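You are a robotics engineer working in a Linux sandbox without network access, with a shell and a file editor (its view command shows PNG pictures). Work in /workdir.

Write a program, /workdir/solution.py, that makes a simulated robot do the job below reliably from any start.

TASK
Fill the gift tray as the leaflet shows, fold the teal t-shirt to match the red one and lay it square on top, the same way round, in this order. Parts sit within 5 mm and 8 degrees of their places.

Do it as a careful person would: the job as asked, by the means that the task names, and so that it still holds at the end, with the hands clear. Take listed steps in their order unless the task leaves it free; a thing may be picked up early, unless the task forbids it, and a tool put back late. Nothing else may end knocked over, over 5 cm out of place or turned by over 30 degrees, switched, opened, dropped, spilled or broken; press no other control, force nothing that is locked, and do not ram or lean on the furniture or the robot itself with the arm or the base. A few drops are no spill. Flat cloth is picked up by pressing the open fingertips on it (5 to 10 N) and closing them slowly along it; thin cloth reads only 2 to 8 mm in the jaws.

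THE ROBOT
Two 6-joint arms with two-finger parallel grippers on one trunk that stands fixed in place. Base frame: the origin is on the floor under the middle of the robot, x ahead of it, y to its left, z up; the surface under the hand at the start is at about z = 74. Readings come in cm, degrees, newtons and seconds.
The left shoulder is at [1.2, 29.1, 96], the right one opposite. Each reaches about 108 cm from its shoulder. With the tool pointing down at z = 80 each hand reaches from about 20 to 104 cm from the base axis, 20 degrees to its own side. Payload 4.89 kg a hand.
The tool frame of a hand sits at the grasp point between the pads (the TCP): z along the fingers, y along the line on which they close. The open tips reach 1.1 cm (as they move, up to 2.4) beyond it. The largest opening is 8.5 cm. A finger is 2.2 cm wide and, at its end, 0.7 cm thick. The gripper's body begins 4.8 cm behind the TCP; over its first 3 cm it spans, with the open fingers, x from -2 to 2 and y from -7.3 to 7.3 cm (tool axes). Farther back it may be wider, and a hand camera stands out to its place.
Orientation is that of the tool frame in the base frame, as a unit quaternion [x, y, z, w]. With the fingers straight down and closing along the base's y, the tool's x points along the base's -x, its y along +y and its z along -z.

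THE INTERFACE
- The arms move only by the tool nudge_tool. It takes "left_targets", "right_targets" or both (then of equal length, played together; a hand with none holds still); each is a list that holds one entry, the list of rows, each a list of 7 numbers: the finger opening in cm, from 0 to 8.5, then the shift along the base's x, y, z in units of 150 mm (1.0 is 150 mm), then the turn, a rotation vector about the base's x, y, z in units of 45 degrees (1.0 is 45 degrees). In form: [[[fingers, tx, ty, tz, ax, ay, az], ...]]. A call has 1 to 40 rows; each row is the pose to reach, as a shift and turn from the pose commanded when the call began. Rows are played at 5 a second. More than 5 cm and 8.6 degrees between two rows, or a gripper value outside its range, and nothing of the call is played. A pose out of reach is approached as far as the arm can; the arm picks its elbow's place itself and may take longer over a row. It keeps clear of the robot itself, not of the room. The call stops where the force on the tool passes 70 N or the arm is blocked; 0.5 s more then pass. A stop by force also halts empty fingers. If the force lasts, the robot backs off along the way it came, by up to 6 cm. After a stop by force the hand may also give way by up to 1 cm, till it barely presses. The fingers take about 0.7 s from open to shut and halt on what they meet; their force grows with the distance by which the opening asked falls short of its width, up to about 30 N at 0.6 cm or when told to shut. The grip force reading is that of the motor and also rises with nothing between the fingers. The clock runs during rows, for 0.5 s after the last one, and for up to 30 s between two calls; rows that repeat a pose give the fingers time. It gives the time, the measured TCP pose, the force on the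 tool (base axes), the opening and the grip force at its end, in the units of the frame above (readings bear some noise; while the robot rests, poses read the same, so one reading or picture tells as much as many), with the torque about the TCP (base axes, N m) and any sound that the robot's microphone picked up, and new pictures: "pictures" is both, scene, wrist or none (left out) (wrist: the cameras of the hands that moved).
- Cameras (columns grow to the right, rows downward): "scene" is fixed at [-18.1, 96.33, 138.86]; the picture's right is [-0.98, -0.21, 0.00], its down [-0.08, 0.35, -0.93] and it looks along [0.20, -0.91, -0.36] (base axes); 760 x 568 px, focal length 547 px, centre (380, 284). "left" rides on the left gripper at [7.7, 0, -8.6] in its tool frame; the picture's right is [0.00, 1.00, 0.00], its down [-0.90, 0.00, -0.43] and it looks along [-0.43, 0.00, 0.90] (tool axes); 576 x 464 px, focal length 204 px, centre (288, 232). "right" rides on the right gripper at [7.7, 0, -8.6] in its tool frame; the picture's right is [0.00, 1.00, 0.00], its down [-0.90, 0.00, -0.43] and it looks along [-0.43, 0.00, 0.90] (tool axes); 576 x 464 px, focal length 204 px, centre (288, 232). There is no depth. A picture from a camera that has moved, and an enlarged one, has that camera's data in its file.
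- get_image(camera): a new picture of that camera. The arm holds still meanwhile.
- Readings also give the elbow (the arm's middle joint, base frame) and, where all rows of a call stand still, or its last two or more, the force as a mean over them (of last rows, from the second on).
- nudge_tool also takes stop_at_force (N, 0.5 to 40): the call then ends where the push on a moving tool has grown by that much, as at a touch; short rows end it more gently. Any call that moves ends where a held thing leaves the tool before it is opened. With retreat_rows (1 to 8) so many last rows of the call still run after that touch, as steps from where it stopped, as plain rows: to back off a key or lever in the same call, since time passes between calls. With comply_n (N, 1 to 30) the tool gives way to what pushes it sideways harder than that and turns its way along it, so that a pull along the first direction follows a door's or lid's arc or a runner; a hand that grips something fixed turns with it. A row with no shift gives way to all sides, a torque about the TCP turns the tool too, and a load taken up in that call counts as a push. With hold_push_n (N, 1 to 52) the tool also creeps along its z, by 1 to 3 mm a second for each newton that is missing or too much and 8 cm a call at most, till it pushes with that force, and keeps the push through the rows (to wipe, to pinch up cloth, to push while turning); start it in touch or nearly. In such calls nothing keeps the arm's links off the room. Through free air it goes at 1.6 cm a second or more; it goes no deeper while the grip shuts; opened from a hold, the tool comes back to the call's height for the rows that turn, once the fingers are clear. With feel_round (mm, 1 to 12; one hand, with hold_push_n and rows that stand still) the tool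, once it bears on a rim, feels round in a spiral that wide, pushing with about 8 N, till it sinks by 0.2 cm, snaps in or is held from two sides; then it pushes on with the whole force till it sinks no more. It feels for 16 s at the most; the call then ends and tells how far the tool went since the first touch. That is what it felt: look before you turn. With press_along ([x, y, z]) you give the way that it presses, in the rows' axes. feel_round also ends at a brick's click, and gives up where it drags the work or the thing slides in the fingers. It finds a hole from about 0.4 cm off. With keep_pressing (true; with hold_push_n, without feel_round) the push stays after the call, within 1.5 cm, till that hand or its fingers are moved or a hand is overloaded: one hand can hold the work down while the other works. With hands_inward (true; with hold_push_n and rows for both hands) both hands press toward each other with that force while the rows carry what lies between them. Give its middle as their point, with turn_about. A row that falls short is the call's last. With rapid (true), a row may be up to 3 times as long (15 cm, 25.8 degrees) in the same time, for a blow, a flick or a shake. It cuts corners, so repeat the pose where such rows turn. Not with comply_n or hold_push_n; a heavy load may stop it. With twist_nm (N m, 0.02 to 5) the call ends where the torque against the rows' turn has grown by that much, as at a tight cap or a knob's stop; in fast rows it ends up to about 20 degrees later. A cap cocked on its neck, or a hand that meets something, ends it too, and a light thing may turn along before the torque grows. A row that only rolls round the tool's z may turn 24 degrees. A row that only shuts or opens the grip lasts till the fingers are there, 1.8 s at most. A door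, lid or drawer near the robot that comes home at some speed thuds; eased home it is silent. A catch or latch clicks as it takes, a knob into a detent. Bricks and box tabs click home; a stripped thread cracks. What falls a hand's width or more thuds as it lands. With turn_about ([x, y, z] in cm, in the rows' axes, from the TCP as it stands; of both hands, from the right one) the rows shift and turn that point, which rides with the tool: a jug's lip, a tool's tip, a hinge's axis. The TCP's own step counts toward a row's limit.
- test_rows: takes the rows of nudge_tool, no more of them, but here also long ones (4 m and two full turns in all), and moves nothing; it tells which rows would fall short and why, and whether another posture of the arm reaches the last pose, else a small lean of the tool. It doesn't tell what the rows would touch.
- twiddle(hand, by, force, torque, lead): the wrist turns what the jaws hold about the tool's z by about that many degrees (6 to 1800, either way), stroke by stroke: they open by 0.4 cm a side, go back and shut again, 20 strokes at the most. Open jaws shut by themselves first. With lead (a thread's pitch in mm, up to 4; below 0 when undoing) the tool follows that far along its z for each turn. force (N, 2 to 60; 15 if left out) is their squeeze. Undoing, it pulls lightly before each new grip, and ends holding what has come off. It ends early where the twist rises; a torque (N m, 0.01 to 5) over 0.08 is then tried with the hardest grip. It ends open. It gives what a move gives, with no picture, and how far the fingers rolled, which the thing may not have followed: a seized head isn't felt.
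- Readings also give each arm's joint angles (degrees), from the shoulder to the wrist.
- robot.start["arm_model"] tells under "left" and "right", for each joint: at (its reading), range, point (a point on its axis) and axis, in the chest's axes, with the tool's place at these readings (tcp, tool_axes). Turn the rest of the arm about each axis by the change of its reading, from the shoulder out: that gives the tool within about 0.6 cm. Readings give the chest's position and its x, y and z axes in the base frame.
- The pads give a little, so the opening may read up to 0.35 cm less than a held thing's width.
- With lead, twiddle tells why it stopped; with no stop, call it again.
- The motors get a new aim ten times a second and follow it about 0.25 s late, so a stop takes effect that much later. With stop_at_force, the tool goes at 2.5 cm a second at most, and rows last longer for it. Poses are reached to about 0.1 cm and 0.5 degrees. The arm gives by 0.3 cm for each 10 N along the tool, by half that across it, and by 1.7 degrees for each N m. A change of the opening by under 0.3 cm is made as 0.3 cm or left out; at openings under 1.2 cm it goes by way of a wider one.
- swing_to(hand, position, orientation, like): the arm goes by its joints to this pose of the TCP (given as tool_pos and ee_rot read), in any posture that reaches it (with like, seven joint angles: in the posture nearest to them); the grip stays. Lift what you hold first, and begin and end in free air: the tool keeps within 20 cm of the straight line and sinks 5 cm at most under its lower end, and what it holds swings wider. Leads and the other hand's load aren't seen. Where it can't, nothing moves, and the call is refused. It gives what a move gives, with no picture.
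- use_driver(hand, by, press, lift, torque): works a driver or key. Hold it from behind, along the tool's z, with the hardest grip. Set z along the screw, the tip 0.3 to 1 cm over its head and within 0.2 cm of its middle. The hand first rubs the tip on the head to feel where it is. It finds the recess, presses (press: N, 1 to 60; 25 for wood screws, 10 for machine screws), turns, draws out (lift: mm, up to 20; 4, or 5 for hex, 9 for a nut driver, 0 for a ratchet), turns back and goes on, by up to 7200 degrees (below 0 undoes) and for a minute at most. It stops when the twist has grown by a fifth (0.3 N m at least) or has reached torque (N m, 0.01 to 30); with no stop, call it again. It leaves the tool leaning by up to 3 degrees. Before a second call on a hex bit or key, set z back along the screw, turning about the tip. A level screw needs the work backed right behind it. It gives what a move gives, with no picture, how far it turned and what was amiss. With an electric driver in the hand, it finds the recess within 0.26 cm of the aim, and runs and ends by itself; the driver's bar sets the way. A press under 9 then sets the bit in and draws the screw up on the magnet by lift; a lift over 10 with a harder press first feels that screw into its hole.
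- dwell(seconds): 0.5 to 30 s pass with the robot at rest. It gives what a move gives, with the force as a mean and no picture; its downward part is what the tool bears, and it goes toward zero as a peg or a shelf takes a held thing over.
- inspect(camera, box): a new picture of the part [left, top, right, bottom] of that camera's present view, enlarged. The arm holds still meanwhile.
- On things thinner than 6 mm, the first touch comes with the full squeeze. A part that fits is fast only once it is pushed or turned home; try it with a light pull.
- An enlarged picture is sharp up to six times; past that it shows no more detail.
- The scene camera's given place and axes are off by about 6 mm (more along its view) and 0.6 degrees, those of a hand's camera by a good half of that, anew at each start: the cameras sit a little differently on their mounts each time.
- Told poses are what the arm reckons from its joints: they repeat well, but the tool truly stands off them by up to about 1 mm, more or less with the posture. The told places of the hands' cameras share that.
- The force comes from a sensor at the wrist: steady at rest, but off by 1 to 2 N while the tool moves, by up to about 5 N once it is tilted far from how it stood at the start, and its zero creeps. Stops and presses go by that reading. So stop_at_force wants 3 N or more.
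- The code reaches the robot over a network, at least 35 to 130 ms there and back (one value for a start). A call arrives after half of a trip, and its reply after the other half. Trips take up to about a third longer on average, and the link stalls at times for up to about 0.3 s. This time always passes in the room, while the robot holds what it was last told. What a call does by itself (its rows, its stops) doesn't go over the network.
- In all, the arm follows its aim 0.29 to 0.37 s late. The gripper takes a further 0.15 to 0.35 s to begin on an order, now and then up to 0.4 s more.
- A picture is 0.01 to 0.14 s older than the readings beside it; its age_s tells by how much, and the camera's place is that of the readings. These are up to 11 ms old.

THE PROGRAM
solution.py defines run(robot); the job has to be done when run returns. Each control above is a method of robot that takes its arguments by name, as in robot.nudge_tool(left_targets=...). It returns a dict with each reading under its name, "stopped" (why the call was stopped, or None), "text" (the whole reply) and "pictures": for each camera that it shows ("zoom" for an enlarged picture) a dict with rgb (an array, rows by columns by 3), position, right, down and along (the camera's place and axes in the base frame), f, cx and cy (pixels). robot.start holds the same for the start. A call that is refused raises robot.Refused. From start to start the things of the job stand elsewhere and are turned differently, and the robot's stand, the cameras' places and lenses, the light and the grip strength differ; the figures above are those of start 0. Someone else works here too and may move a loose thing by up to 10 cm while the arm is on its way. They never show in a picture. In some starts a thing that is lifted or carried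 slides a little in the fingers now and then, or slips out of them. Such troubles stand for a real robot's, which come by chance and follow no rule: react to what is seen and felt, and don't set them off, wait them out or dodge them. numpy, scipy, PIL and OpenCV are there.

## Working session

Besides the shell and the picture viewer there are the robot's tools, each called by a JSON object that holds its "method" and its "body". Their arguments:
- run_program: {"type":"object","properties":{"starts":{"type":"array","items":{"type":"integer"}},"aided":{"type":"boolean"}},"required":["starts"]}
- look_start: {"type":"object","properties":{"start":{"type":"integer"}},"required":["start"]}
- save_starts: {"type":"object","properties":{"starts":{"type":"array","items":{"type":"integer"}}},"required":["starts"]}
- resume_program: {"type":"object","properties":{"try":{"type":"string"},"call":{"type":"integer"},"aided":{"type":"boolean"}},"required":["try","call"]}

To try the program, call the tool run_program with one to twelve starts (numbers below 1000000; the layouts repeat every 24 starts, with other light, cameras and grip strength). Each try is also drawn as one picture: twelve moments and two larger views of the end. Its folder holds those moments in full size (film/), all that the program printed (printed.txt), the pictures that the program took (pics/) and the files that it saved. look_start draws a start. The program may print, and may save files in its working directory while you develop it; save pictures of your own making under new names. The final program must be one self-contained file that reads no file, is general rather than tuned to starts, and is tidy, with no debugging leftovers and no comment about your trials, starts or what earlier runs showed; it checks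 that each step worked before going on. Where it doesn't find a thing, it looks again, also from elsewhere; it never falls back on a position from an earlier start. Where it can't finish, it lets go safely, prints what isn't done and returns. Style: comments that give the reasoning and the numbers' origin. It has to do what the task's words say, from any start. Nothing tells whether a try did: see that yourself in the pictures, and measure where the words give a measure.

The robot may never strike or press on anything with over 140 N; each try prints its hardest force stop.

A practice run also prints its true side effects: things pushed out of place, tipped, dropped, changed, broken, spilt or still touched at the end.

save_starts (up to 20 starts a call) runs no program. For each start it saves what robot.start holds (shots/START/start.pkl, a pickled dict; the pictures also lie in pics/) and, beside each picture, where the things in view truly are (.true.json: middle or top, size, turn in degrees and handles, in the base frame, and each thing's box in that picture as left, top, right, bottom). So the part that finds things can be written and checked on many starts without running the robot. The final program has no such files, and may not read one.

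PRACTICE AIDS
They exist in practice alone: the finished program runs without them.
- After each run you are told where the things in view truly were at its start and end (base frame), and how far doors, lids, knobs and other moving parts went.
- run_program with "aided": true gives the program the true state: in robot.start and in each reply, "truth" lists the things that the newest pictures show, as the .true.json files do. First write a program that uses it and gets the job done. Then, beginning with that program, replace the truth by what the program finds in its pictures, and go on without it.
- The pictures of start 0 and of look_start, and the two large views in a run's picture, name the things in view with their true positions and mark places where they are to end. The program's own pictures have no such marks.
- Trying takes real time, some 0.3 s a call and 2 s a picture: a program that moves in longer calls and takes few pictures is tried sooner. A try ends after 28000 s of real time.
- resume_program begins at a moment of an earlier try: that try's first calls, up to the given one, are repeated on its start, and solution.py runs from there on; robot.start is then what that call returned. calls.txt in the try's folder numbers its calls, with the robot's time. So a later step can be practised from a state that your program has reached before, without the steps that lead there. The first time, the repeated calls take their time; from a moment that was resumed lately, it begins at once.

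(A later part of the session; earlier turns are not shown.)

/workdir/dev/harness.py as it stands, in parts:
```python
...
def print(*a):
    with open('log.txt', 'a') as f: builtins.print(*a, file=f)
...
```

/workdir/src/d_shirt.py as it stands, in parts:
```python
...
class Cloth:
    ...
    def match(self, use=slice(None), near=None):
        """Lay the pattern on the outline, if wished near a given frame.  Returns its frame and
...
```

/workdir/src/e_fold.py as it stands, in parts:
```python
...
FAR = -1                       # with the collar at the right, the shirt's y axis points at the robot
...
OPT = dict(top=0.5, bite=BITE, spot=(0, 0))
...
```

{"method": "run_program", "body": {"starts": [36,37,38,39,40,41,42,43,44,45,46,47], "aided": true}}

```text
start 36: the program ran to its end; ended at 489 s after 317 calls; force stops 0; side effects: none; picture: runs/023_start36/film.png
truly, at the start (base frame, cm): gift bracelet middle [68.3, -41.4, 74.9], turned -66.0 degrees; coiled leather strap middle [81.7, -42.3, 75.1], turned -167.0 degrees; gift bracelet middle [66.1, -25.2, 74.9], turned -131.0 degrees; coin purse middle [74.3, -28.8, 74.9], turned -100.0 degrees; coin purse middle [73.2, -14.1, 74.9], turned 152.0 degrees; teal t-shirt middle [95.1, -25.4, 77.0], its own corners (two of the hem, then the upper outer ends) [[91.4, -25.2, 74.1], [90.8, -19.3, 74.2], [90.0, -23.4, 76.3], [98.4, -24.5, 74.1]], the middle of its top edge [96.7, -18.4, 74.3], 21% lying open
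truly, at the end (base frame, cm): gift bracelet middle [72.3, -53.8, 78.5], turned -56.0 degrees; coiled leather strap middle [72.2, -62.4, 78.7], turned -95.0 degrees; gift bracelet middle [71.9, -71.0, 78.5], turned -133.0 degrees; coin purse middle [66.7, -57.7, 78.5], turned -91.0 degrees; coin purse middle [66.6, -66.9, 78.5], turned -91.0 degrees; teal t-shirt middle [87.9, -62.6, 77.7], its own corners (two of the hem, then the upper outer ends) [[95.7, -59.6, 77.0], [94.9, -66.5, 77.3], [89.9, -59.7, 77.9], [95.0, -60.4, 78.9]], the middle of its top edge [100.6, -63.6, 76.3], 29% lying open; card gift tray middle [83.3, -62.6, 76.2], turned -91.0 degrees

start 37: the program ran to its end; ended at 588 s after 367 calls; force stops 0; side effects: none; picture: runs/023_start37/film.png
truly, at the start (base frame, cm): gift bracelet middle [68.4, -38.3, 74.9], turned -146.0 degrees; coiled leather strap middle [81.9, -40.3, 75.1], turned 147.0 degrees; gift bracelet middle [66.6, -29.4, 74.9], turned -6.0 degrees; coin purse middle [74.5, -30.0, 74.9], turned 97.0 degrees; coin purse middle [66.3, -15.4, 74.9], turned -39.0 degrees; teal t-shirt middle [93.2, -23.6, 77.0], its own corners (two of the hem, then the upper outer ends) [[89.9, -22.0, 74.1], [91.6, -16.3, 74.2], [89.3, -19.8, 76.3], [96.6, -24.0, 74.1]], the middle of its top edge [97.4, -17.7, 74.3], 21% lying open; card gift tray middle [83.5, -58.0, 76.2], turned -90.0 degrees
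truly, at the end (base frame, cm): gift bracelet middle [72.1, -49.0, 78.5], turned -146.0 degrees; coiled leather strap middle [72.2, -57.7, 78.7], turned -90.0 degrees; gift bracelet middle [72.0, -66.2, 78.5], turned -7.0 degrees; coin purse middle [66.8, -53.0, 78.5], turned -91.0 degrees; coin purse middle [66.6, -62.2, 78.5], turned -91.0 degrees; teal t-shirt middle [87.9, -57.7, 77.7], its own corners (two of the hem, then the upper outer ends) [[96.2, -54.4, 77.0], [95.7, -64.5, 77.5], [90.4, -65.5, 78.5], [94.1, -51.3, 79.0]], the middle of its top edge [100.2, -57.9, 76.6], 31% lying open; card gift tray middle [83.3, -57.8, 76.2], turned -91.0 degrees; folded red t-shirt middle [88.7, -57.8, 75.4], turned -91.0 degrees

start 38: the program ran to its end; ended at 460 s after 295 calls; force stops 0; side effects: none; picture: runs/023_start38/film.png
truly, at the start (base frame, cm): gift bracelet middle [83.0, -35.9, 74.9], turned 5.0 degrees; coiled leather strap middle [74.7, -35.3, 75.1], turned 145.0 degrees; gift bracelet middle [69.1, -20.0, 74.9], turned 168.0 degrees; coin purse middle [76.8, -11.8, 74.9], turned 107.0 degrees; coin purse middle [69.1, -3.1, 74.9], turned 138.0 degrees; teal t-shirt middle [91.6, -22.4, 77.0], its own corners (two of the hem, then the upper outer ends) [[88.1, -21.4, 74.1], [88.8, -15.5, 74.2], [87.1, -19.3, 76.3], [95.0, -22.2, 74.1]], the middle of its top edge [94.7, -15.9, 74.3], 21% lying open; card gift tray middle [83.5, -58.0, 76.2], turned -90.0 degrees
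truly, at the end (base frame, cm): gift bracelet middle [72.3, -48.8, 78.5], turned -12.0 degrees; coiled leather strap middle [72.4, -57.3, 78.7], turned -89.0 degrees; gift bracelet middle [71.9, -66.0, 78.5], turned 166.0 degrees; coin purse middle [66.8, -52.7, 78.5], turned -90.0 degrees; coin purse middle [66.6, -61.9, 78.5], turned -91.0 degrees; teal t-shirt middle [88.2, -58.0, 77.7], its own corners (two of the hem, then the upper outer ends) [[94.7, -54.2, 77.8], [96.9, -62.4, 77.5], [91.3, -57.7, 77.5], [94.5, -56.0, 78.8]], the middle of its top edge [100.3, -60.2, 76.3], 31% lying open; card gift tray middle [83.3, -57.7, 76.2], turned -91.0 degrees; folded red t-shirt middle [88.8, -57.6, 75.4], turned -91.0 degrees

start 39: the program ran to its end; ended at 527 s after 332 calls; force stops 0; side effects: none; picture: runs/023_start39/film.png
truly, at the start (base frame, cm): gift bracelet middle [74.0, -37.7, 74.9], turned 4.0 degrees; coiled leather strap middle [82.2, -36.5, 75.1], turned -61.0 degrees; gift bracelet middle [76.9, -28.5, 74.9], turned -179.0 degrees; coin purse middle [67.6, -29.4, 74.9], turned -100.0 degrees; coin purse middle [72.4, -13.2, 74.9], turned -11.0 degrees; teal t-shirt middle [92.3, -21.9, 77.0], its own corners (two of the hem, then the upper outer ends) [[88.6, -22.0, 74.1], [87.5, -16.2, 74.2], [87.0, -20.4, 76.3], [95.5, -20.7, 74.1]], the middle of its top edge [93.2, -14.8, 74.3], 21% lying open
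truly, at the end (base frame, cm): gift bracelet middle [72.1, -48.9, 78.5], turned 4.0 degrees; coiled leather strap middle [72.1, -57.6, 78.7], turned -91.0 degrees; gift bracelet middle [71.9, -66.2, 78.5], turned -180.0 degrees; coin purse middle [66.7, -52.9, 78.5], turned -91.0 degrees; coin purse middle [66.6, -62.2, 78.5], turned -90.0 degrees; teal t-shirt middle [87.8, -57.2, 77.8], its own corners (two of the hem, then the upper outer ends) [[96.2, -52.6, 76.8], [95.7, -60.1, 77.6], [89.7, -55.7, 76.9], [93.6, -53.4, 79.1]], the middle of its top edge [100.0, -58.7, 76.5], 28% lying open; card gift tray middle [83.2, -57.8, 76.2], turned -91.0 degrees; folded red t-shirt middle [88.6, -57.8, 75.4], turned -91.0 degrees

start 40: the program ran to its end; ended at 479 s after 299 calls; force stops 0; side effects: none; picture: runs/023_start40/film.png
truly, at the start (base frame, cm): gift bracelet middle [65.6, -35.9, 74.9], turned 95.0 degrees; coiled leather strap middle [86.1, -38.2, 75.1], turned -67.0 degrees; gift bracelet middle [78.0, -1.5, 74.9], turned -169.0 degrees; coin purse middle [74.8, -39.7, 74.9], turned 171.0 degrees; coin purse middle [72.2, -26.5, 74.9], turned 29.0 degrees; teal t-shirt middle [92.5, -19.9, 77.0], its own corners (two of the hem, then the upper outer ends) [[89.4, -17.9, 74.1], [91.7, -12.5, 74.2], [89.0, -15.7, 76.3], [95.9, -20.7, 74.1]], the middle of its top edge [97.3, -14.5, 74.3], 21% lying open; card gift tray middle [83.5, -58.0, 76.2], turned -90.0 degrees
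truly, at the end (base frame, cm): gift bracelet middle [72.2, -49.0, 78.5], turned 95.0 degrees; coiled leather strap middle [72.1, -57.7, 78.7], turned -91.0 degrees; gift bracelet middle [71.9, -66.3, 78.5], turned -180.0 degrees; coin purse middle [66.7, -53.0, 78.5], turned -91.0 degrees; coin purse middle [66.7, -62.1, 78.5], turned -91.0 degrees; teal t-shirt middle [87.9, -57.5, 77.7], its own corners (two of the hem, then the upper outer ends) [[96.5, -54.9, 76.9], [96.9, -61.0, 77.9], [90.4, -52.2, 77.3], [93.4, -52.8, 78.7]], the middle of its top edge [99.8, -59.1, 76.6], 28% lying open; card gift tray middle [83.3, -57.9, 76.2], turned -91.0 degrees; folded red t-shirt middle [88.7, -57.9, 75.4], turned -91.0 degrees

start 41: the program ran to its end; ended at 524 s after 329 calls; force stops 0; side effects: none; picture: runs/023_start41/film.png
truly, at the start (base frame, cm): gift bracelet middle [85.2, -37.2, 74.9], turned -139.0 degrees; coiled leather strap middle [65.7, -33.5, 75.1], turned -176.0 degrees; gift bracelet middle [72.8, -18.0, 74.9], turned -45.0 degrees; coin purse middle [75.0, -30.5, 74.9], turned 27.0 degrees; coin purse middle [69.0, -6.2, 74.9], turned -95.0 degrees; teal t-shirt middle [91.4, -22.8, 77.0], its own corners (two of the hem, then the upper outer ends) [[87.8, -22.5, 74.1], [87.4, -16.6, 74.2], [86.4, -20.7, 76.3], [94.8, -22.1, 74.1]], the middle of its top edge [93.3, -15.9, 74.3], 21% lying open; card gift tray middle [83.5, -58.0, 76.2], turned -90.0 degrees; folded red t-shirt middle [89.0, -57.9, 75.4], turned -90.0 degrees
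truly, at the end (base frame, cm): gift bracelet middle [72.3, -48.9, 78.5], turned -138.0 degrees; coiled leather strap middle [72.1, -57.5, 78.7], turned -90.0 degrees; gift bracelet middle [72.0, -66.0, 78.5], turned -45.0 degrees; coin purse middle [66.7, -52.8, 78.5], turned -91.0 degrees; coin purse middle [66.6, -62.0, 78.5], turned -90.0 degrees; teal t-shirt middle [87.7, -57.0, 77.9], its own corners (two of the hem, then the upper outer ends) [[96.3, -54.2, 77.1], [96.7, -61.5, 77.1], [89.5, -54.1, 77.2], [91.9, -54.3, 79.3]], the middle of its top edge [99.1, -56.9, 76.6], 27% lying open; card gift tray middle [83.3, -57.7, 76.2], turned -91.0 degrees; folded red t-shirt middle [88.8, -57.7, 75.4], turned -91.0 degrees

start 42: the program ran to its end; ended at 609 s after 372 calls; force stops 0; side effects: none; picture: runs/023_start42/film.png
truly, at the start (base frame, cm): gift bracelet middle [72.8, -35.0, 74.9], turned -65.0 degrees; coiled leather strap middle [83.0, -28.3, 75.1], turned -163.0 degrees; gift bracelet middle [82.7, -5.3, 74.9], turned -43.0 degrees; coin purse middle [80.5, 4.6, 74.9], turned 156.0 degrees; coin purse middle [72.2, -24.6, 74.9], turned -98.0 degrees; teal t-shirt middle [96.7, -14.7, 77.0], its own corners (two of the hem, then the upper outer ends) [[93.1, -13.9, 74.1], [93.4, -8.1, 74.2], [92.0, -12.0, 76.3], [100.1, -14.3, 74.1]], the middle of its top edge [99.3, -8.0, 74.3], 21% lying open; card gift tray middle [88.5, -53.0, 76.2], turned -90.0 degrees; folded red t-shirt middle [94.0, -52.9, 75.4], turned -90.0 degrees
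truly, at the end (base frame, cm): gift bracelet middle [77.2, -44.1, 78.5], turned -126.0 degrees; coiled leather strap middle [77.1, -52.7, 78.7], turned -90.0 degrees; gift bracelet middle [76.9, -61.4, 78.5], turned -63.0 degrees; coin purse middle [71.7, -47.9, 78.5], turned -91.0 degrees; coin purse middle [71.6, -57.2, 78.5], turned -90.0 degrees; teal t-shirt middle [92.7, -53.1, 77.8], its own corners (two of the hem, then the upper outer ends) [[101.1, -51.1, 76.6], [101.1, -58.3, 77.4], [94.6, -50.4, 78.1], [98.3, -52.9, 79.1]], the middle of its top edge [104.7, -54.8, 76.6], 27% lying open; card gift tray middle [88.2, -52.9, 76.2], turned -91.0 degrees; folded red t-shirt middle [93.7, -52.9, 75.4], turned -91.0 degrees

start 43: the program ran to its end; ended at 731 s after 435 calls; force stops 0; side effects: none; picture: runs/023_start43/film.png
truly, at the start (base frame, cm): gift bracelet middle [68.9, -31.8, 74.9], turned -89.0 degrees; coiled leather strap middle [82.5, -33.1, 75.1], turned 115.0 degrees; gift bracelet middle [68.1, -16.7, 74.9], turned -108.0 degrees; coin purse middle [76.9, -25.5, 74.9], turned -176.0 degrees; coin purse middle [69.7, -6.0, 74.9], turned 5.0 degrees; teal t-shirt middle [88.1, -18.3, 77.0], its own corners (two of the hem, then the upper outer ends) [[84.6, -17.2, 74.2], [85.6, -11.4, 74.2], [83.7, -15.1, 76.3], [91.6, -18.3, 74.1]], the middle of its top edge [91.4, -12.0, 74.2], 21% lying open; card gift tray middle [83.5, -53.0, 76.2], turned -90.0 degrees
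truly, at the end (base frame, cm): gift bracelet middle [72.3, -44.0, 78.5], turned -100.0 degrees; coiled leather strap middle [72.0, -52.8, 78.7], turned -90.0 degrees; gift bracelet middle [71.8, -61.3, 78.5], turned -120.0 degrees; coin purse middle [66.7, -47.9, 78.5], turned -92.0 degrees; coin purse middle [66.5, -57.1, 78.5], turned -91.0 degrees; teal t-shirt middle [87.7, -52.2, 77.8], its own corners (two of the hem, then the upper outer ends) [[95.7, -48.3, 76.7], [95.7, -56.7, 77.3], [89.7, -48.5, 77.7], [91.8, -50.9, 78.9]], the middle of its top edge [99.9, -51.8, 76.6], 28% lying open; card gift tray middle [83.2, -52.9, 76.2], turned -91.0 degrees; folded red t-shirt middle [88.7, -52.9, 75.4], turned -92.0 degrees

start 44: the program ran to its end; ended at 468 s after 290 calls; force stops 0; side effects: none; picture: runs/023_start44/film.png
truly, at the start (base frame, cm): gift bracelet middle [73.3, -43.4, 74.9], turned -70.0 degrees; coiled leather strap middle [86.7, -41.6, 75.1], turned 116.0 degrees; gift bracelet middle [81.0, -32.6, 74.9], turned -73.0 degrees; coin purse middle [75.0, -17.1, 74.9], turned -71.0 degrees; coin purse middle [83.9, -2.5, 74.9], turned 76.0 degrees; teal t-shirt middle [95.1, -27.9, 77.0], its own corners (two of the hem, then the upper outer ends) [[91.7, -26.6, 74.1], [93.0, -20.8, 74.2], [90.9, -24.5, 76.3], [98.5, -28.1, 74.1]], the middle of its top edge [98.8, -21.8, 74.3], 21% lying open
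truly, at the end (base frame, cm): gift bracelet middle [77.2, -53.9, 78.5], turned -60.0 degrees; coiled leather strap middle [77.2, -62.6, 78.7], turned -90.0 degrees; gift bracelet middle [77.0, -71.1, 78.5], turned -64.0 degrees; coin purse middle [71.7, -57.9, 78.5], turned -91.0 degrees; coin purse middle [71.7, -67.1, 78.5], turned -91.0 degrees; teal t-shirt middle [93.2, -63.7, 77.7], its own corners (two of the hem, then the upper outer ends) [[100.7, -59.4, 77.6], [100.4, -71.8, 77.0], [95.6, -60.9, 76.9], [99.8, -62.6, 79.0]], the middle of its top edge [105.6, -65.9, 76.5], 30% lying open; card gift tray middle [88.3, -62.8, 76.2], turned -91.0 degrees

start 45: the program ran to its end; ended at 579 s after 334 calls; force stops 0; side effects: none; picture: runs/023_start45/film.png
truly, at the start (base frame, cm): gift bracelet middle [64.7, -38.5, 74.9], turned -90.0 degrees; coiled leather strap middle [85.6, -38.9, 75.1], turned 151.0 degrees; gift bracelet middle [68.2, -15.6, 74.9], turned 115.0 degrees; coin purse middle [71.3, -29.7, 74.9], turned 12.0 degrees; coin purse middle [74.5, -5.6, 74.9], turned 160.0 degrees; teal t-shirt middle [93.4, -18.5, 77.0], its own corners (two of the hem, then the upper outer ends) [[90.1, -17.0, 74.1], [91.6, -11.4, 74.2], [89.3, -14.9, 76.3], [96.8, -18.9, 74.1]], the middle of its top edge [97.4, -12.5, 74.3], 21% lying open; card gift tray middle [83.5, -58.0, 76.2], turned -90.0 degrees
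truly, at the end (base frame, cm): gift bracelet middle [72.2, -49.3, 78.5], turned -90.0 degrees; coiled leather strap middle [72.4, -57.8, 78.7], turned -89.0 degrees; gift bracelet middle [72.3, -66.6, 78.5], turned 105.0 degrees; coin purse middle [66.9, -53.3, 78.5], turned -90.0 degrees; coin purse middle [67.0, -62.5, 78.5], turned -90.0 degrees; teal t-shirt middle [72.4, 2.7, 74.7], its own corners (two of the hem, then the upper outer ends) [[82.9, -5.9, 74.2], [67.8, -23.6, 74.4], [91.7, -1.2, 75.0], [72.0, 23.4, 74.6]], the middle of its top edge [76.4, 20.1, 74.2], 53% lying open; card gift tray middle [83.5, -58.0, 76.2], turned -90.0 degrees; folded red t-shirt middle [89.0, -57.9, 75.4], turned -90.0 degrees

start 46: the program ran to its end; ended at 582 s after 359 calls; force stops 0; side effects: none; picture: runs/023_start46/film.png
truly, at the start (base frame, cm): gift bracelet middle [72.8, -27.8, 74.9], turned 69.0 degrees; coiled leather strap middle [86.7, -36.8, 75.1], turned 140.0 degrees; gift bracelet middle [74.7, -1.5, 74.9], turned -116.0 degrees; coin purse middle [77.3, -39.2, 74.9], turned -139.0 degrees; coin purse middle [68.1, -16.0, 74.9], turned 0.0 degrees; teal t-shirt middle [92.9, -25.6, 77.0], its own corners (two of the hem, then the upper outer ends) [[89.4, -24.5, 74.1], [90.2, -18.7, 74.2], [88.4, -22.5, 76.3], [96.3, -25.6, 74.1]], the middle of its top edge [96.1, -19.2, 74.3], 21% lying open; card gift tray middle [83.5, -58.0, 76.2], turned -90.0 degrees
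truly, at the end (base frame, cm): gift bracelet middle [72.3, -49.0, 78.5], turned 59.0 degrees; coiled leather strap middle [72.3, -57.6, 78.7], turned -89.0 degrees; gift bracelet middle [72.2, -66.2, 78.5], turned -135.0 degrees; coin purse middle [66.9, -52.9, 78.5], turned -91.0 degrees; coin purse middle [66.8, -62.1, 78.5], turned -90.0 degrees; teal t-shirt middle [87.9, -57.5, 77.7], its own corners (two of the hem, then the upper outer ends) [[97.1, -54.5, 76.9], [96.9, -62.4, 77.5], [89.2, -54.9, 77.8], [92.7, -54.0, 78.8]], the middle of its top edge [99.5, -59.0, 76.6], 29% lying open; card gift tray middle [83.4, -57.7, 76.2], turned -90.0 degrees; folded red t-shirt middle [88.9, -57.7, 75.4], turned -91.0 degrees

start 47: the program ran to its end; ended at 622 s after 383 calls; force stops 0; side effects: none; picture: runs/023_start47/film.png
truly, at the start (base frame, cm): gift bracelet middle [68.4, -29.9, 74.9], turned 6.0 degrees; coiled leather strap middle [91.1, -38.1, 75.1], turned 13.0 degrees; gift bracelet middle [82.6, -13.9, 74.9], turned -44.0 degrees; coin purse middle [76.7, -38.5, 74.9], turned -102.0 degrees; coin purse middle [72.6, -5.0, 74.9], turned -77.0 degrees; teal t-shirt middle [99.2, -17.6, 77.0], its own corners (two of the hem, then the upper outer ends) [[95.6, -17.4, 74.1], [94.9, -11.6, 74.2], [94.1, -15.7, 76.3], [102.5, -16.6, 74.1]], the middle of its top edge [100.7, -10.5, 74.3], 21% lying open; card gift tray middle [88.5, -58.0, 76.2], turned -90.0 degrees
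truly, at the end (base frame, cm): gift bracelet middle [77.3, -49.2, 78.5], turned -5.0 degrees; coiled leather strap middle [77.1, -57.6, 78.7], turned -92.0 degrees; gift bracelet middle [76.9, -66.4, 78.5], turned -55.0 degrees; coin purse middle [71.7, -53.1, 78.5], turned -91.0 degrees; coin purse middle [71.6, -62.3, 78.5], turned -91.0 degrees; teal t-shirt middle [91.7, -57.9, 77.8], its own corners (two of the hem, then the upper outer ends) [[101.8, -56.1, 77.0], [99.3, -61.2, 77.4], [94.5, -55.7, 77.2], [94.4, -54.0, 80.0]], the middle of its top edge [103.5, -57.8, 77.2], 26% lying open; card gift tray middle [88.3, -57.9, 76.2], turned -91.0 degrees
```

```bash
cd /workdir; cat > dev/sum.py <<'E'
import sys,re
for s in sys.argv[2:]:
    o=[]
    for l in open(f'/workdir/runs/{sys.argv[1]}_start{s}/log.txt'):
        l=l.strip()
        if not re.match(r'(OPT|TOP|FIRST|plain gap|gap|print|near_fold|box|in tray|the |a move|Not |Trace|real|far \[)',l): continue
        l=re.sub(r' +',' ',l)
        if l.startswith('OPT'): o.append(re.sub("[' {}]",'',l[4:]))
        elif l.startswith('FIRST'): o.append('\n  C'+l.split()[1][0])
        elif l.startswith('TOP'): o.append('\n  T'+l.split()[1][0]+l[l.index(']')+1:])
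        elif l.startswith('plain gap'): o.append('=%.0f'%float(l.split()[-1]))
        elif l.startswith('gap'): o.append('\n  L '+' '.join(l.split()[1:4:2]))
        elif l.startswith('print'): o.append('UP' if int(l.split()[1])>100 else 'dn')
        elif l.startswith('near_fold'): o.append(l[10:l.index('print')+10])
        elif l.startswith('far'): o.append('\n  FAR')
        elif l.startswith('box'): o.append(l[l.index(']')+1:].strip())
        elif l.startswith('real'): o.append('real %.0f'%float(l.split()[1]))
        else: o.append('|'+l[:80])
    print('==',s,' '.join(o))
E
python3 dev/sum.py 023 $(seq 36 47); python3 dev/ends.py 023 36 37 38 39 40 41
```

```text
== 36 top:0.6,bite:3.5,spot:(-5,3),limit:4200 
  Tr 3.5 0.2 =51 
  Cr =53 
  L 35.1 30.8 dn fit 0.91 0.83 len 42.4 half [9.55 8.35] res 0.4 print 0.06 
  L 36.7 32.1 UP fit 0.88 1.00 len 43.8 half [7.92 9.19] res 0.4 print 35.5 
  L 34.9 32.8 dn fit 0.85 0.99 len 43.6 half [8.12 8.1 ] res 0.3 print 0.0 
  FAR [44.35 17.46] 0.943 [23.03 17.51] 0.935 [23.06 17.6 ] 0.927 [23.47 18.27] 0.935 |in tray [ 0.4 -0.27] -3.3 off [1.19 1.28] print 57.375 [-1.64 1.08] real 3138
== 37 top:0.6,bite:4.5,spot:(-4,-5),limit:4200 
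  Tr 5 0.7 =43 
  Cr =48 |the cloth slipped out of the fingers 
  Tl 3.5 0.07 |the cloth slipped out of the fingers 
  Tr 1.2 0.41 =42 
  L 36.4 32.9 UP fit 0.97 0.99 len 43.3 half [ 8.75 10.05] res 0.5 print 33.6 
  L 36.3 32.6 dn fit 0.87 1.00 len 43.4 half [9.68 9.76] res 0.4 print 0.0 
  FAR [43.59 19.79] 0.934 [21.95 20.07] 0.943 [21.99 19.98] 0.94 [23.14 20.14] 0.941 |in tray [0.08 0.37] 0.4 off [0.27 1.06] print 51.5625 [-2.01 1.21] real 4105
== 38 top:0.6,bite:3.5,spot:(-1,-1),limit:4200 
  Tr 2 0.41 =53 
  L 33.3 26.9 UP fit 0.98 0.87 len 41.3 half [8.93 7.27] res 0.8 print 38.5 
  L 36.2 33.1 dn fit 1.00 0.96 len 43.6 half [9.17 8.42] res 0.4 print 0.18 
  FAR [44.46 18.45] 0.954 [22.67 19.11] 0.94 [22.77 19.12] 0.933 [23.81 20.68] 0.873 |in tray [ 0.64 -0.41] -0.5 off [1.19 1.41] print 55.375 [-1.85 0.02] real 2747
== 39 top:0.6,bite:4.5,spot:(-1,-1),limit:4200 
  Tr 3.5 0.2 =48 
  Cr =50 
  L 32.2 27.0 UP fit 0.73 0.90 len 41.4 half [8.08 6.56] res 0.7 print 41.2 
  L 35.5 32.9 dn fit 0.75 0.97 len 42.7 half [8.66 8.12] res 0.5 print 0.12 
  L 35.6 32.5 UP fit 1.00 0.97 len 43.1 half [9.49 8.6 ] res 0.6 print 49.5 
  L 35.2 32.7 dn fit 0.99 1.00 len 43.1 half [8.78 8.47] res 0.5 print 0.0 
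  FAR [44.05 17.02] 0.943 [21.93 17.42] 0.928 [21.93 17.44] 0.925 [23.26 18.06] 0.917 |in tray [0.23 0.59] 0.8 off [0.54 1.18] print 58.0 [-1.71 0.49] real 3472
== 40 top:0.6,bite:4.5,spot:(-4,-5),limit:4200 
  Tr 5 0.55 =46 
  Cr =51 
  L 35.3 31.9 UP fit 0.91 0.95 len 42.3 half [8.39 9.2 ] res 0.4 print 39.3 
  L 36.2 32.5 dn fit 1.00 0.94 len 43.4 half [8.45 8.46] res 0.6 print 0.0 
  FAR [44.05 16.92] 0.955 [22.5 17.38] 0.943 [22.47 17.47] 0.938 [22.84 18.86] 0.881 |in tray [-0.03 0.67] -2.8 off [0.53 1.26] print 56.9375 [-1.6 0.19] real 2978
== 41 top:0.6,bite:4.5,spot:(-5,3),limit:4200 
  Tr 3.5 0.22 =41 
  Cl =51 
  L 35.7 31.7 UP fit 0.04 0.96 len 43.0 half [5.92 9.44] res 0.7 print 40.0 
  L 35.3 31.4 dn fit 0.98 0.95 len 41.9 half [6.86 9.27] res 0.6 print 0.25 
  L 36.7 33.9 UP fit 0.98 0.91 len 42.2 half [10.01 8.91] res 0.3 print 49.1 
  L 35.3 32.4 dn fit 1.00 1.00 len 43.0 half [8.64 9.41] res 0.8 print 0.0 
  FAR [44.11 16.89] 0.942 [22.38 17.27] 0.912 [22.5 17.08] 0.919 [22.51 17.82] 0.912 |in tray [-0.24 0.32] 2.0 off [0.76 1.25] print 59.1875 [-1.46 1.35] real 3302
== 42 top:0.6,bite:4.5,spot:(-1,-1),limit:4200 
  Tr 3.5 0.16 |the cloth slipped out of the fingers 
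  Tr 5 0.24 =48 
  Cr =50 
  Cr =48 
  L 30.2 27.3 UP fit 0.00 0.93 len 43.2 half [ 6.32 10.67] res 2.9 print 35.7 
  L 35.2 30.9 dn fit 0.69 0.97 len 41.3 half [8.38 8.46] res 0.5 print 0.06 
  L 35.1 32.5 UP fit 0.96 0.98 len 43.2 half [10.49 10.16] res 0.4 print 55.1 
  L 34.7 32.4 dn fit 0.91 0.98 len 43.1 half [9.13 8.72] res 0.3 print 0.0 
  FAR [44.12 17.43] 0.943 [22.47 18.22] 0.928 [22.41 18.31] 0.926 [23.04 17.79] 0.94 |in tray [-0.07 -0.24] -4.7 off [0.82 1.77] print 59.3125 [-1.92 0.58] real 3860
== 43 top:0.6,bite:3.5,spot:(-4,-1),limit:4200 
  Tr 3.5 0.15 =19 
  Cr =48 
  Cr =47 
  Cl =44 
  Tr 1.2 0.24 =48 
  Cr =54 
  Cr =50 
  L 36.1 33.1 UP fit 0.99 0.93 len 41.6 half [ 8.98 11.02] res 0.4 print 48.0 
  L 35.8 32.5 dn fit 0.92 0.92 len 42.7 half [8.48 9.08] res 0.7 print 0.12 
  FAR [44.06 17.71] 0.94 [22.4 18.02] 0.927 [22.46 18.01] 0.925 [22.91 17.9 ] 0.952 |in tray [-0.09 0.92] 2.7 off [0.52 1.97] print 57.375 [-1.47 1.31] real 5039
== 44 top:0.6,bite:4.5,spot:(-5,3),limit:4200 
  Tr 2 0.59 =44 
  Cr =51 
  L 35.6 29.6 dn fit 1.00 0.88 len 42.0 half [9.44 7.64] res 0.4 print 0.18 
  FAR [44.04 17.9 ] 0.917 [23.42 18.17] 0.905 [23.39 18.23] 0.905 [23.53 19.8 ] 0.875 |in tray [ 0.4 -0.54] -5.2 off [1.57 2.02] print 55.3125 [-1.19 -1.12] real 2965
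== 45 top:0.6,bite:4.5,spot:(-4,-1),limit:4200 
  Tr 3.5 0.16 =43 
  Cr =50 
  Cr =47 
  Cl =49 
  Tl 0.5 0.36 =40 
  Cr =46 
  Cl =46 |Not done: dev time limit real 4239
== 46 top:0.6,bite:3.5,spot:(-5,3),limit:4200 
  Tr 3.5 0.2 =47 
  Cr =47 
  L 36.7 32.7 UP fit 0.53 0.27 len 43.0 half [7.15 5.64] res 1.6 print 44.1 
  L 35.4 28.2 dn fit 1.00 0.82 len 42.1 half [8.55 8.15] res 0.3 print 0.12 
  L 35.9 31.1 UP fit 0.53 0.90 len 42.2 half [7.87 8.06] res 0.5 print 44.9 
  L 34.4 31.3 dn fit 0.85 0.92 len 42.0 half [6.94 9.36] res 0.6 print 0.0 
  L 36.0 32.7 UP fit 1.00 0.97 len 42.8 half [9.15 8.87] res 0.4 print 44.8 
  L 34.9 32.2 dn fit 0.95 0.98 len 43.1 half [9.33 8.75] res 0.7 print 0.0 
  FAR [44.2 17.88] 0.95 [22.05 18.7 ] 0.937 [22.01 18.63] 0.938 [22.57 19.47] 0.916 |in tray [-0.02 0.09] -0.4 off [0.25 0.45] print 57.75 [-1.59 0.52] real 3736
== 47 top:0.6,bite:3.5,spot:(-5,3),limit:4200 
  Tr 3.5 0.21 =50 
  Cl =48 
  Cl =46 
  Cr =42 
  Cr =46 
  Cr =50 
  L 35.6 33.4 dn fit 0.78 0.99 len 42.1 half [ 7.94 10.44] res 0.4 print 0.0 
  FAR [44.48 17.43] 0.882 [22.7 17.58] 0.908 [22.63 17.53] 0.907 [23. 17.1] 0.896 |in tray [-0.68 -0.35] -1.7 off [0.98 1.59] print 57.0 [-2.5 0.74] real 4119
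36 corners  [-10.6   8.5 -11.2  -8.2  10.1  -8.5  11.6   7.1] neck [11.7 -0.9] top 79.8 0.28
37 corners  [-10.8  -9.2  10.4  -8.2   9.9  10.  -10.5   9.6] neck [11.4  0.2] top 80.2 0.3
38 corners  [-10.6   8.8 -10.8  -8.7  10.1  -9.9  11.8   7. ] neck [11.4 -2.3] top 79.8 0.31
39 corners  [-10.3   8.7 -10.8  -7.4  10.8  -7.5  11.    8. ] neck [11.3 -0.9] top 80.1 0.27
40 corners  [-10.7   8.2 -10.3  -7.8  10.   -8.7  11.1   7.4] neck [11.  -1.1] top 79.9 0.27
41 corners  [-11.2   8.3 -10.5  -7.7  10.7  -6.9   9.2   9.3] neck [10.2  1. ] top 80.4 0.27
```

View /workdir/tmp/m2.png

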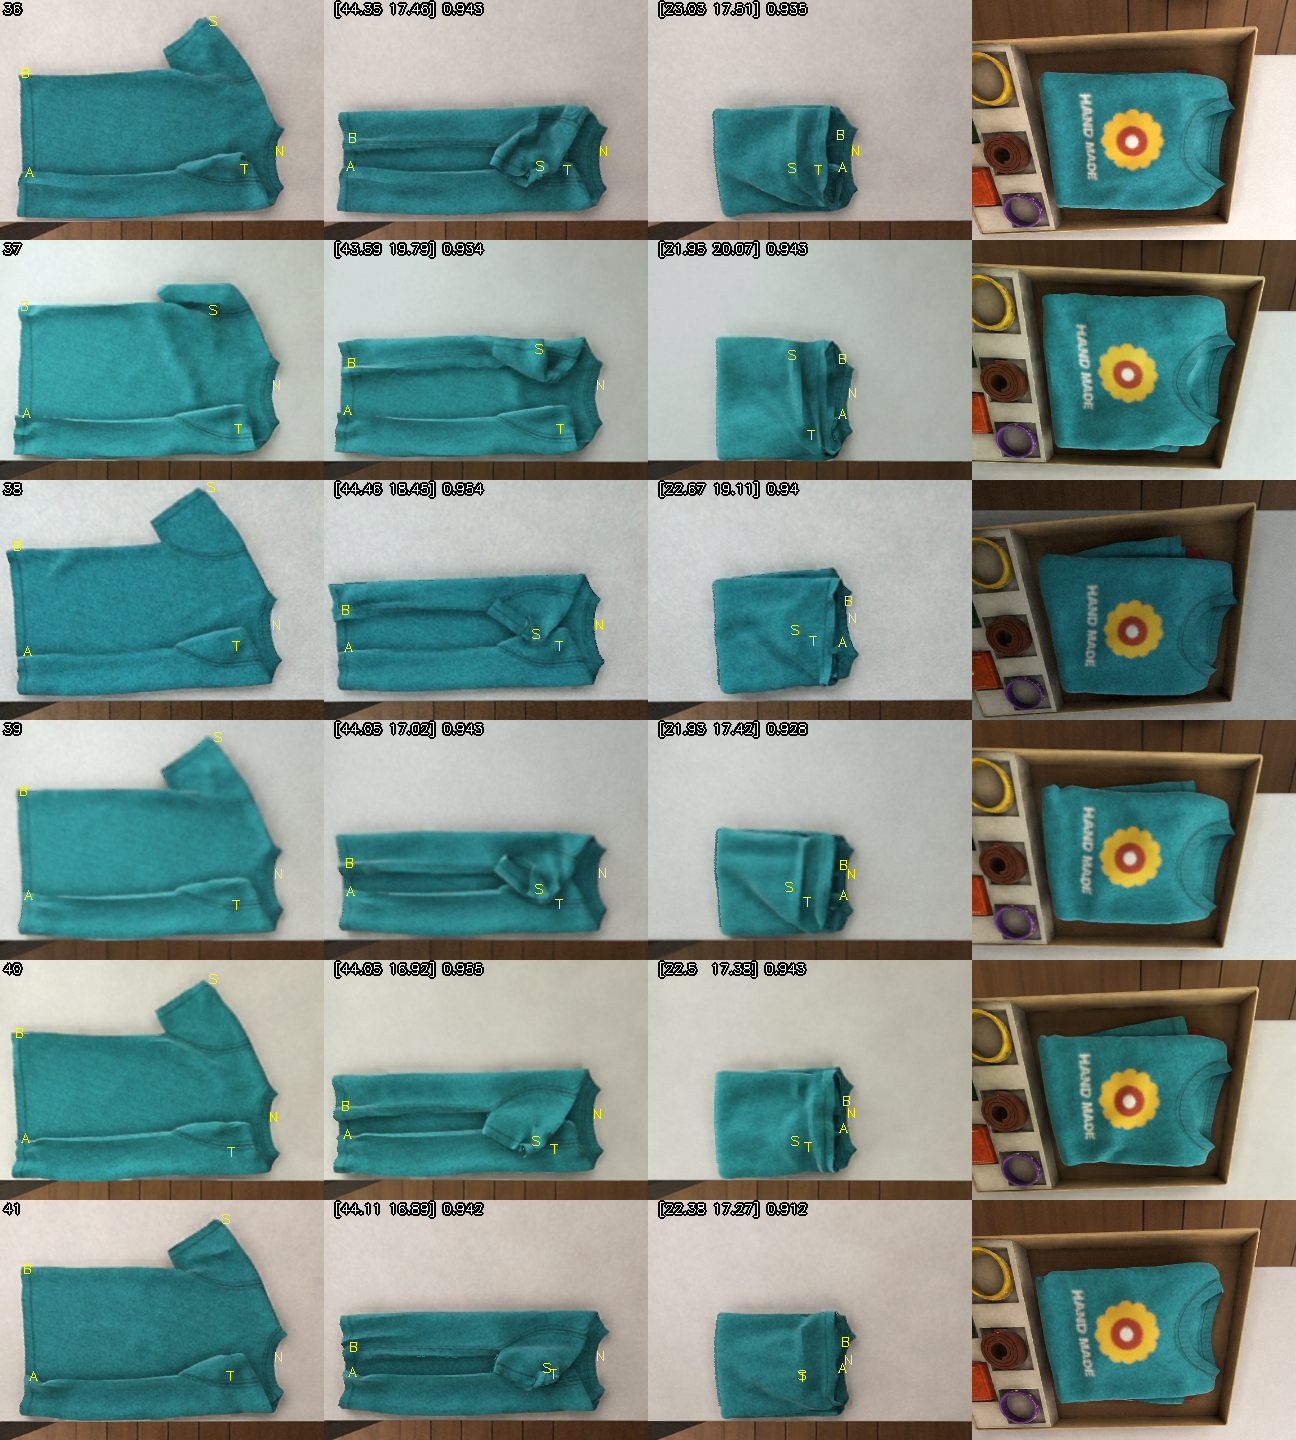

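```bash
cd /workdir; python3 dev/ends.py 023 42 43 44 46 47
```

```text
42 corners  [-11.9  -8.   10.   -8.1  11.    7.  -10.7   8.4] neck [10.9 -1.8] top 79.9 0.27
43 corners  [-10.9   8.9 -10.4  -8.3  11.2  -6.5  10.2   9.4] neck [11.1  1.5] top 80.1 0.28
44 corners  [-10.2   8.2 -11.6  -8.6  11.4  -9.4  11.8   6.5] neck [11.9 -2.7] top 80.0 0.3
46 corners  [-10.6   8.4 -10.6  -8.4   9.8  -9.4  10.4   7.3] neck [10.6 -1.4] top 80.0 0.28
47 corners  [-12.   -8.2   8.7  -8.4   7.5   8.2 -11.1   8.1] neck [9.6 0.2] top 80.4 0.26
```

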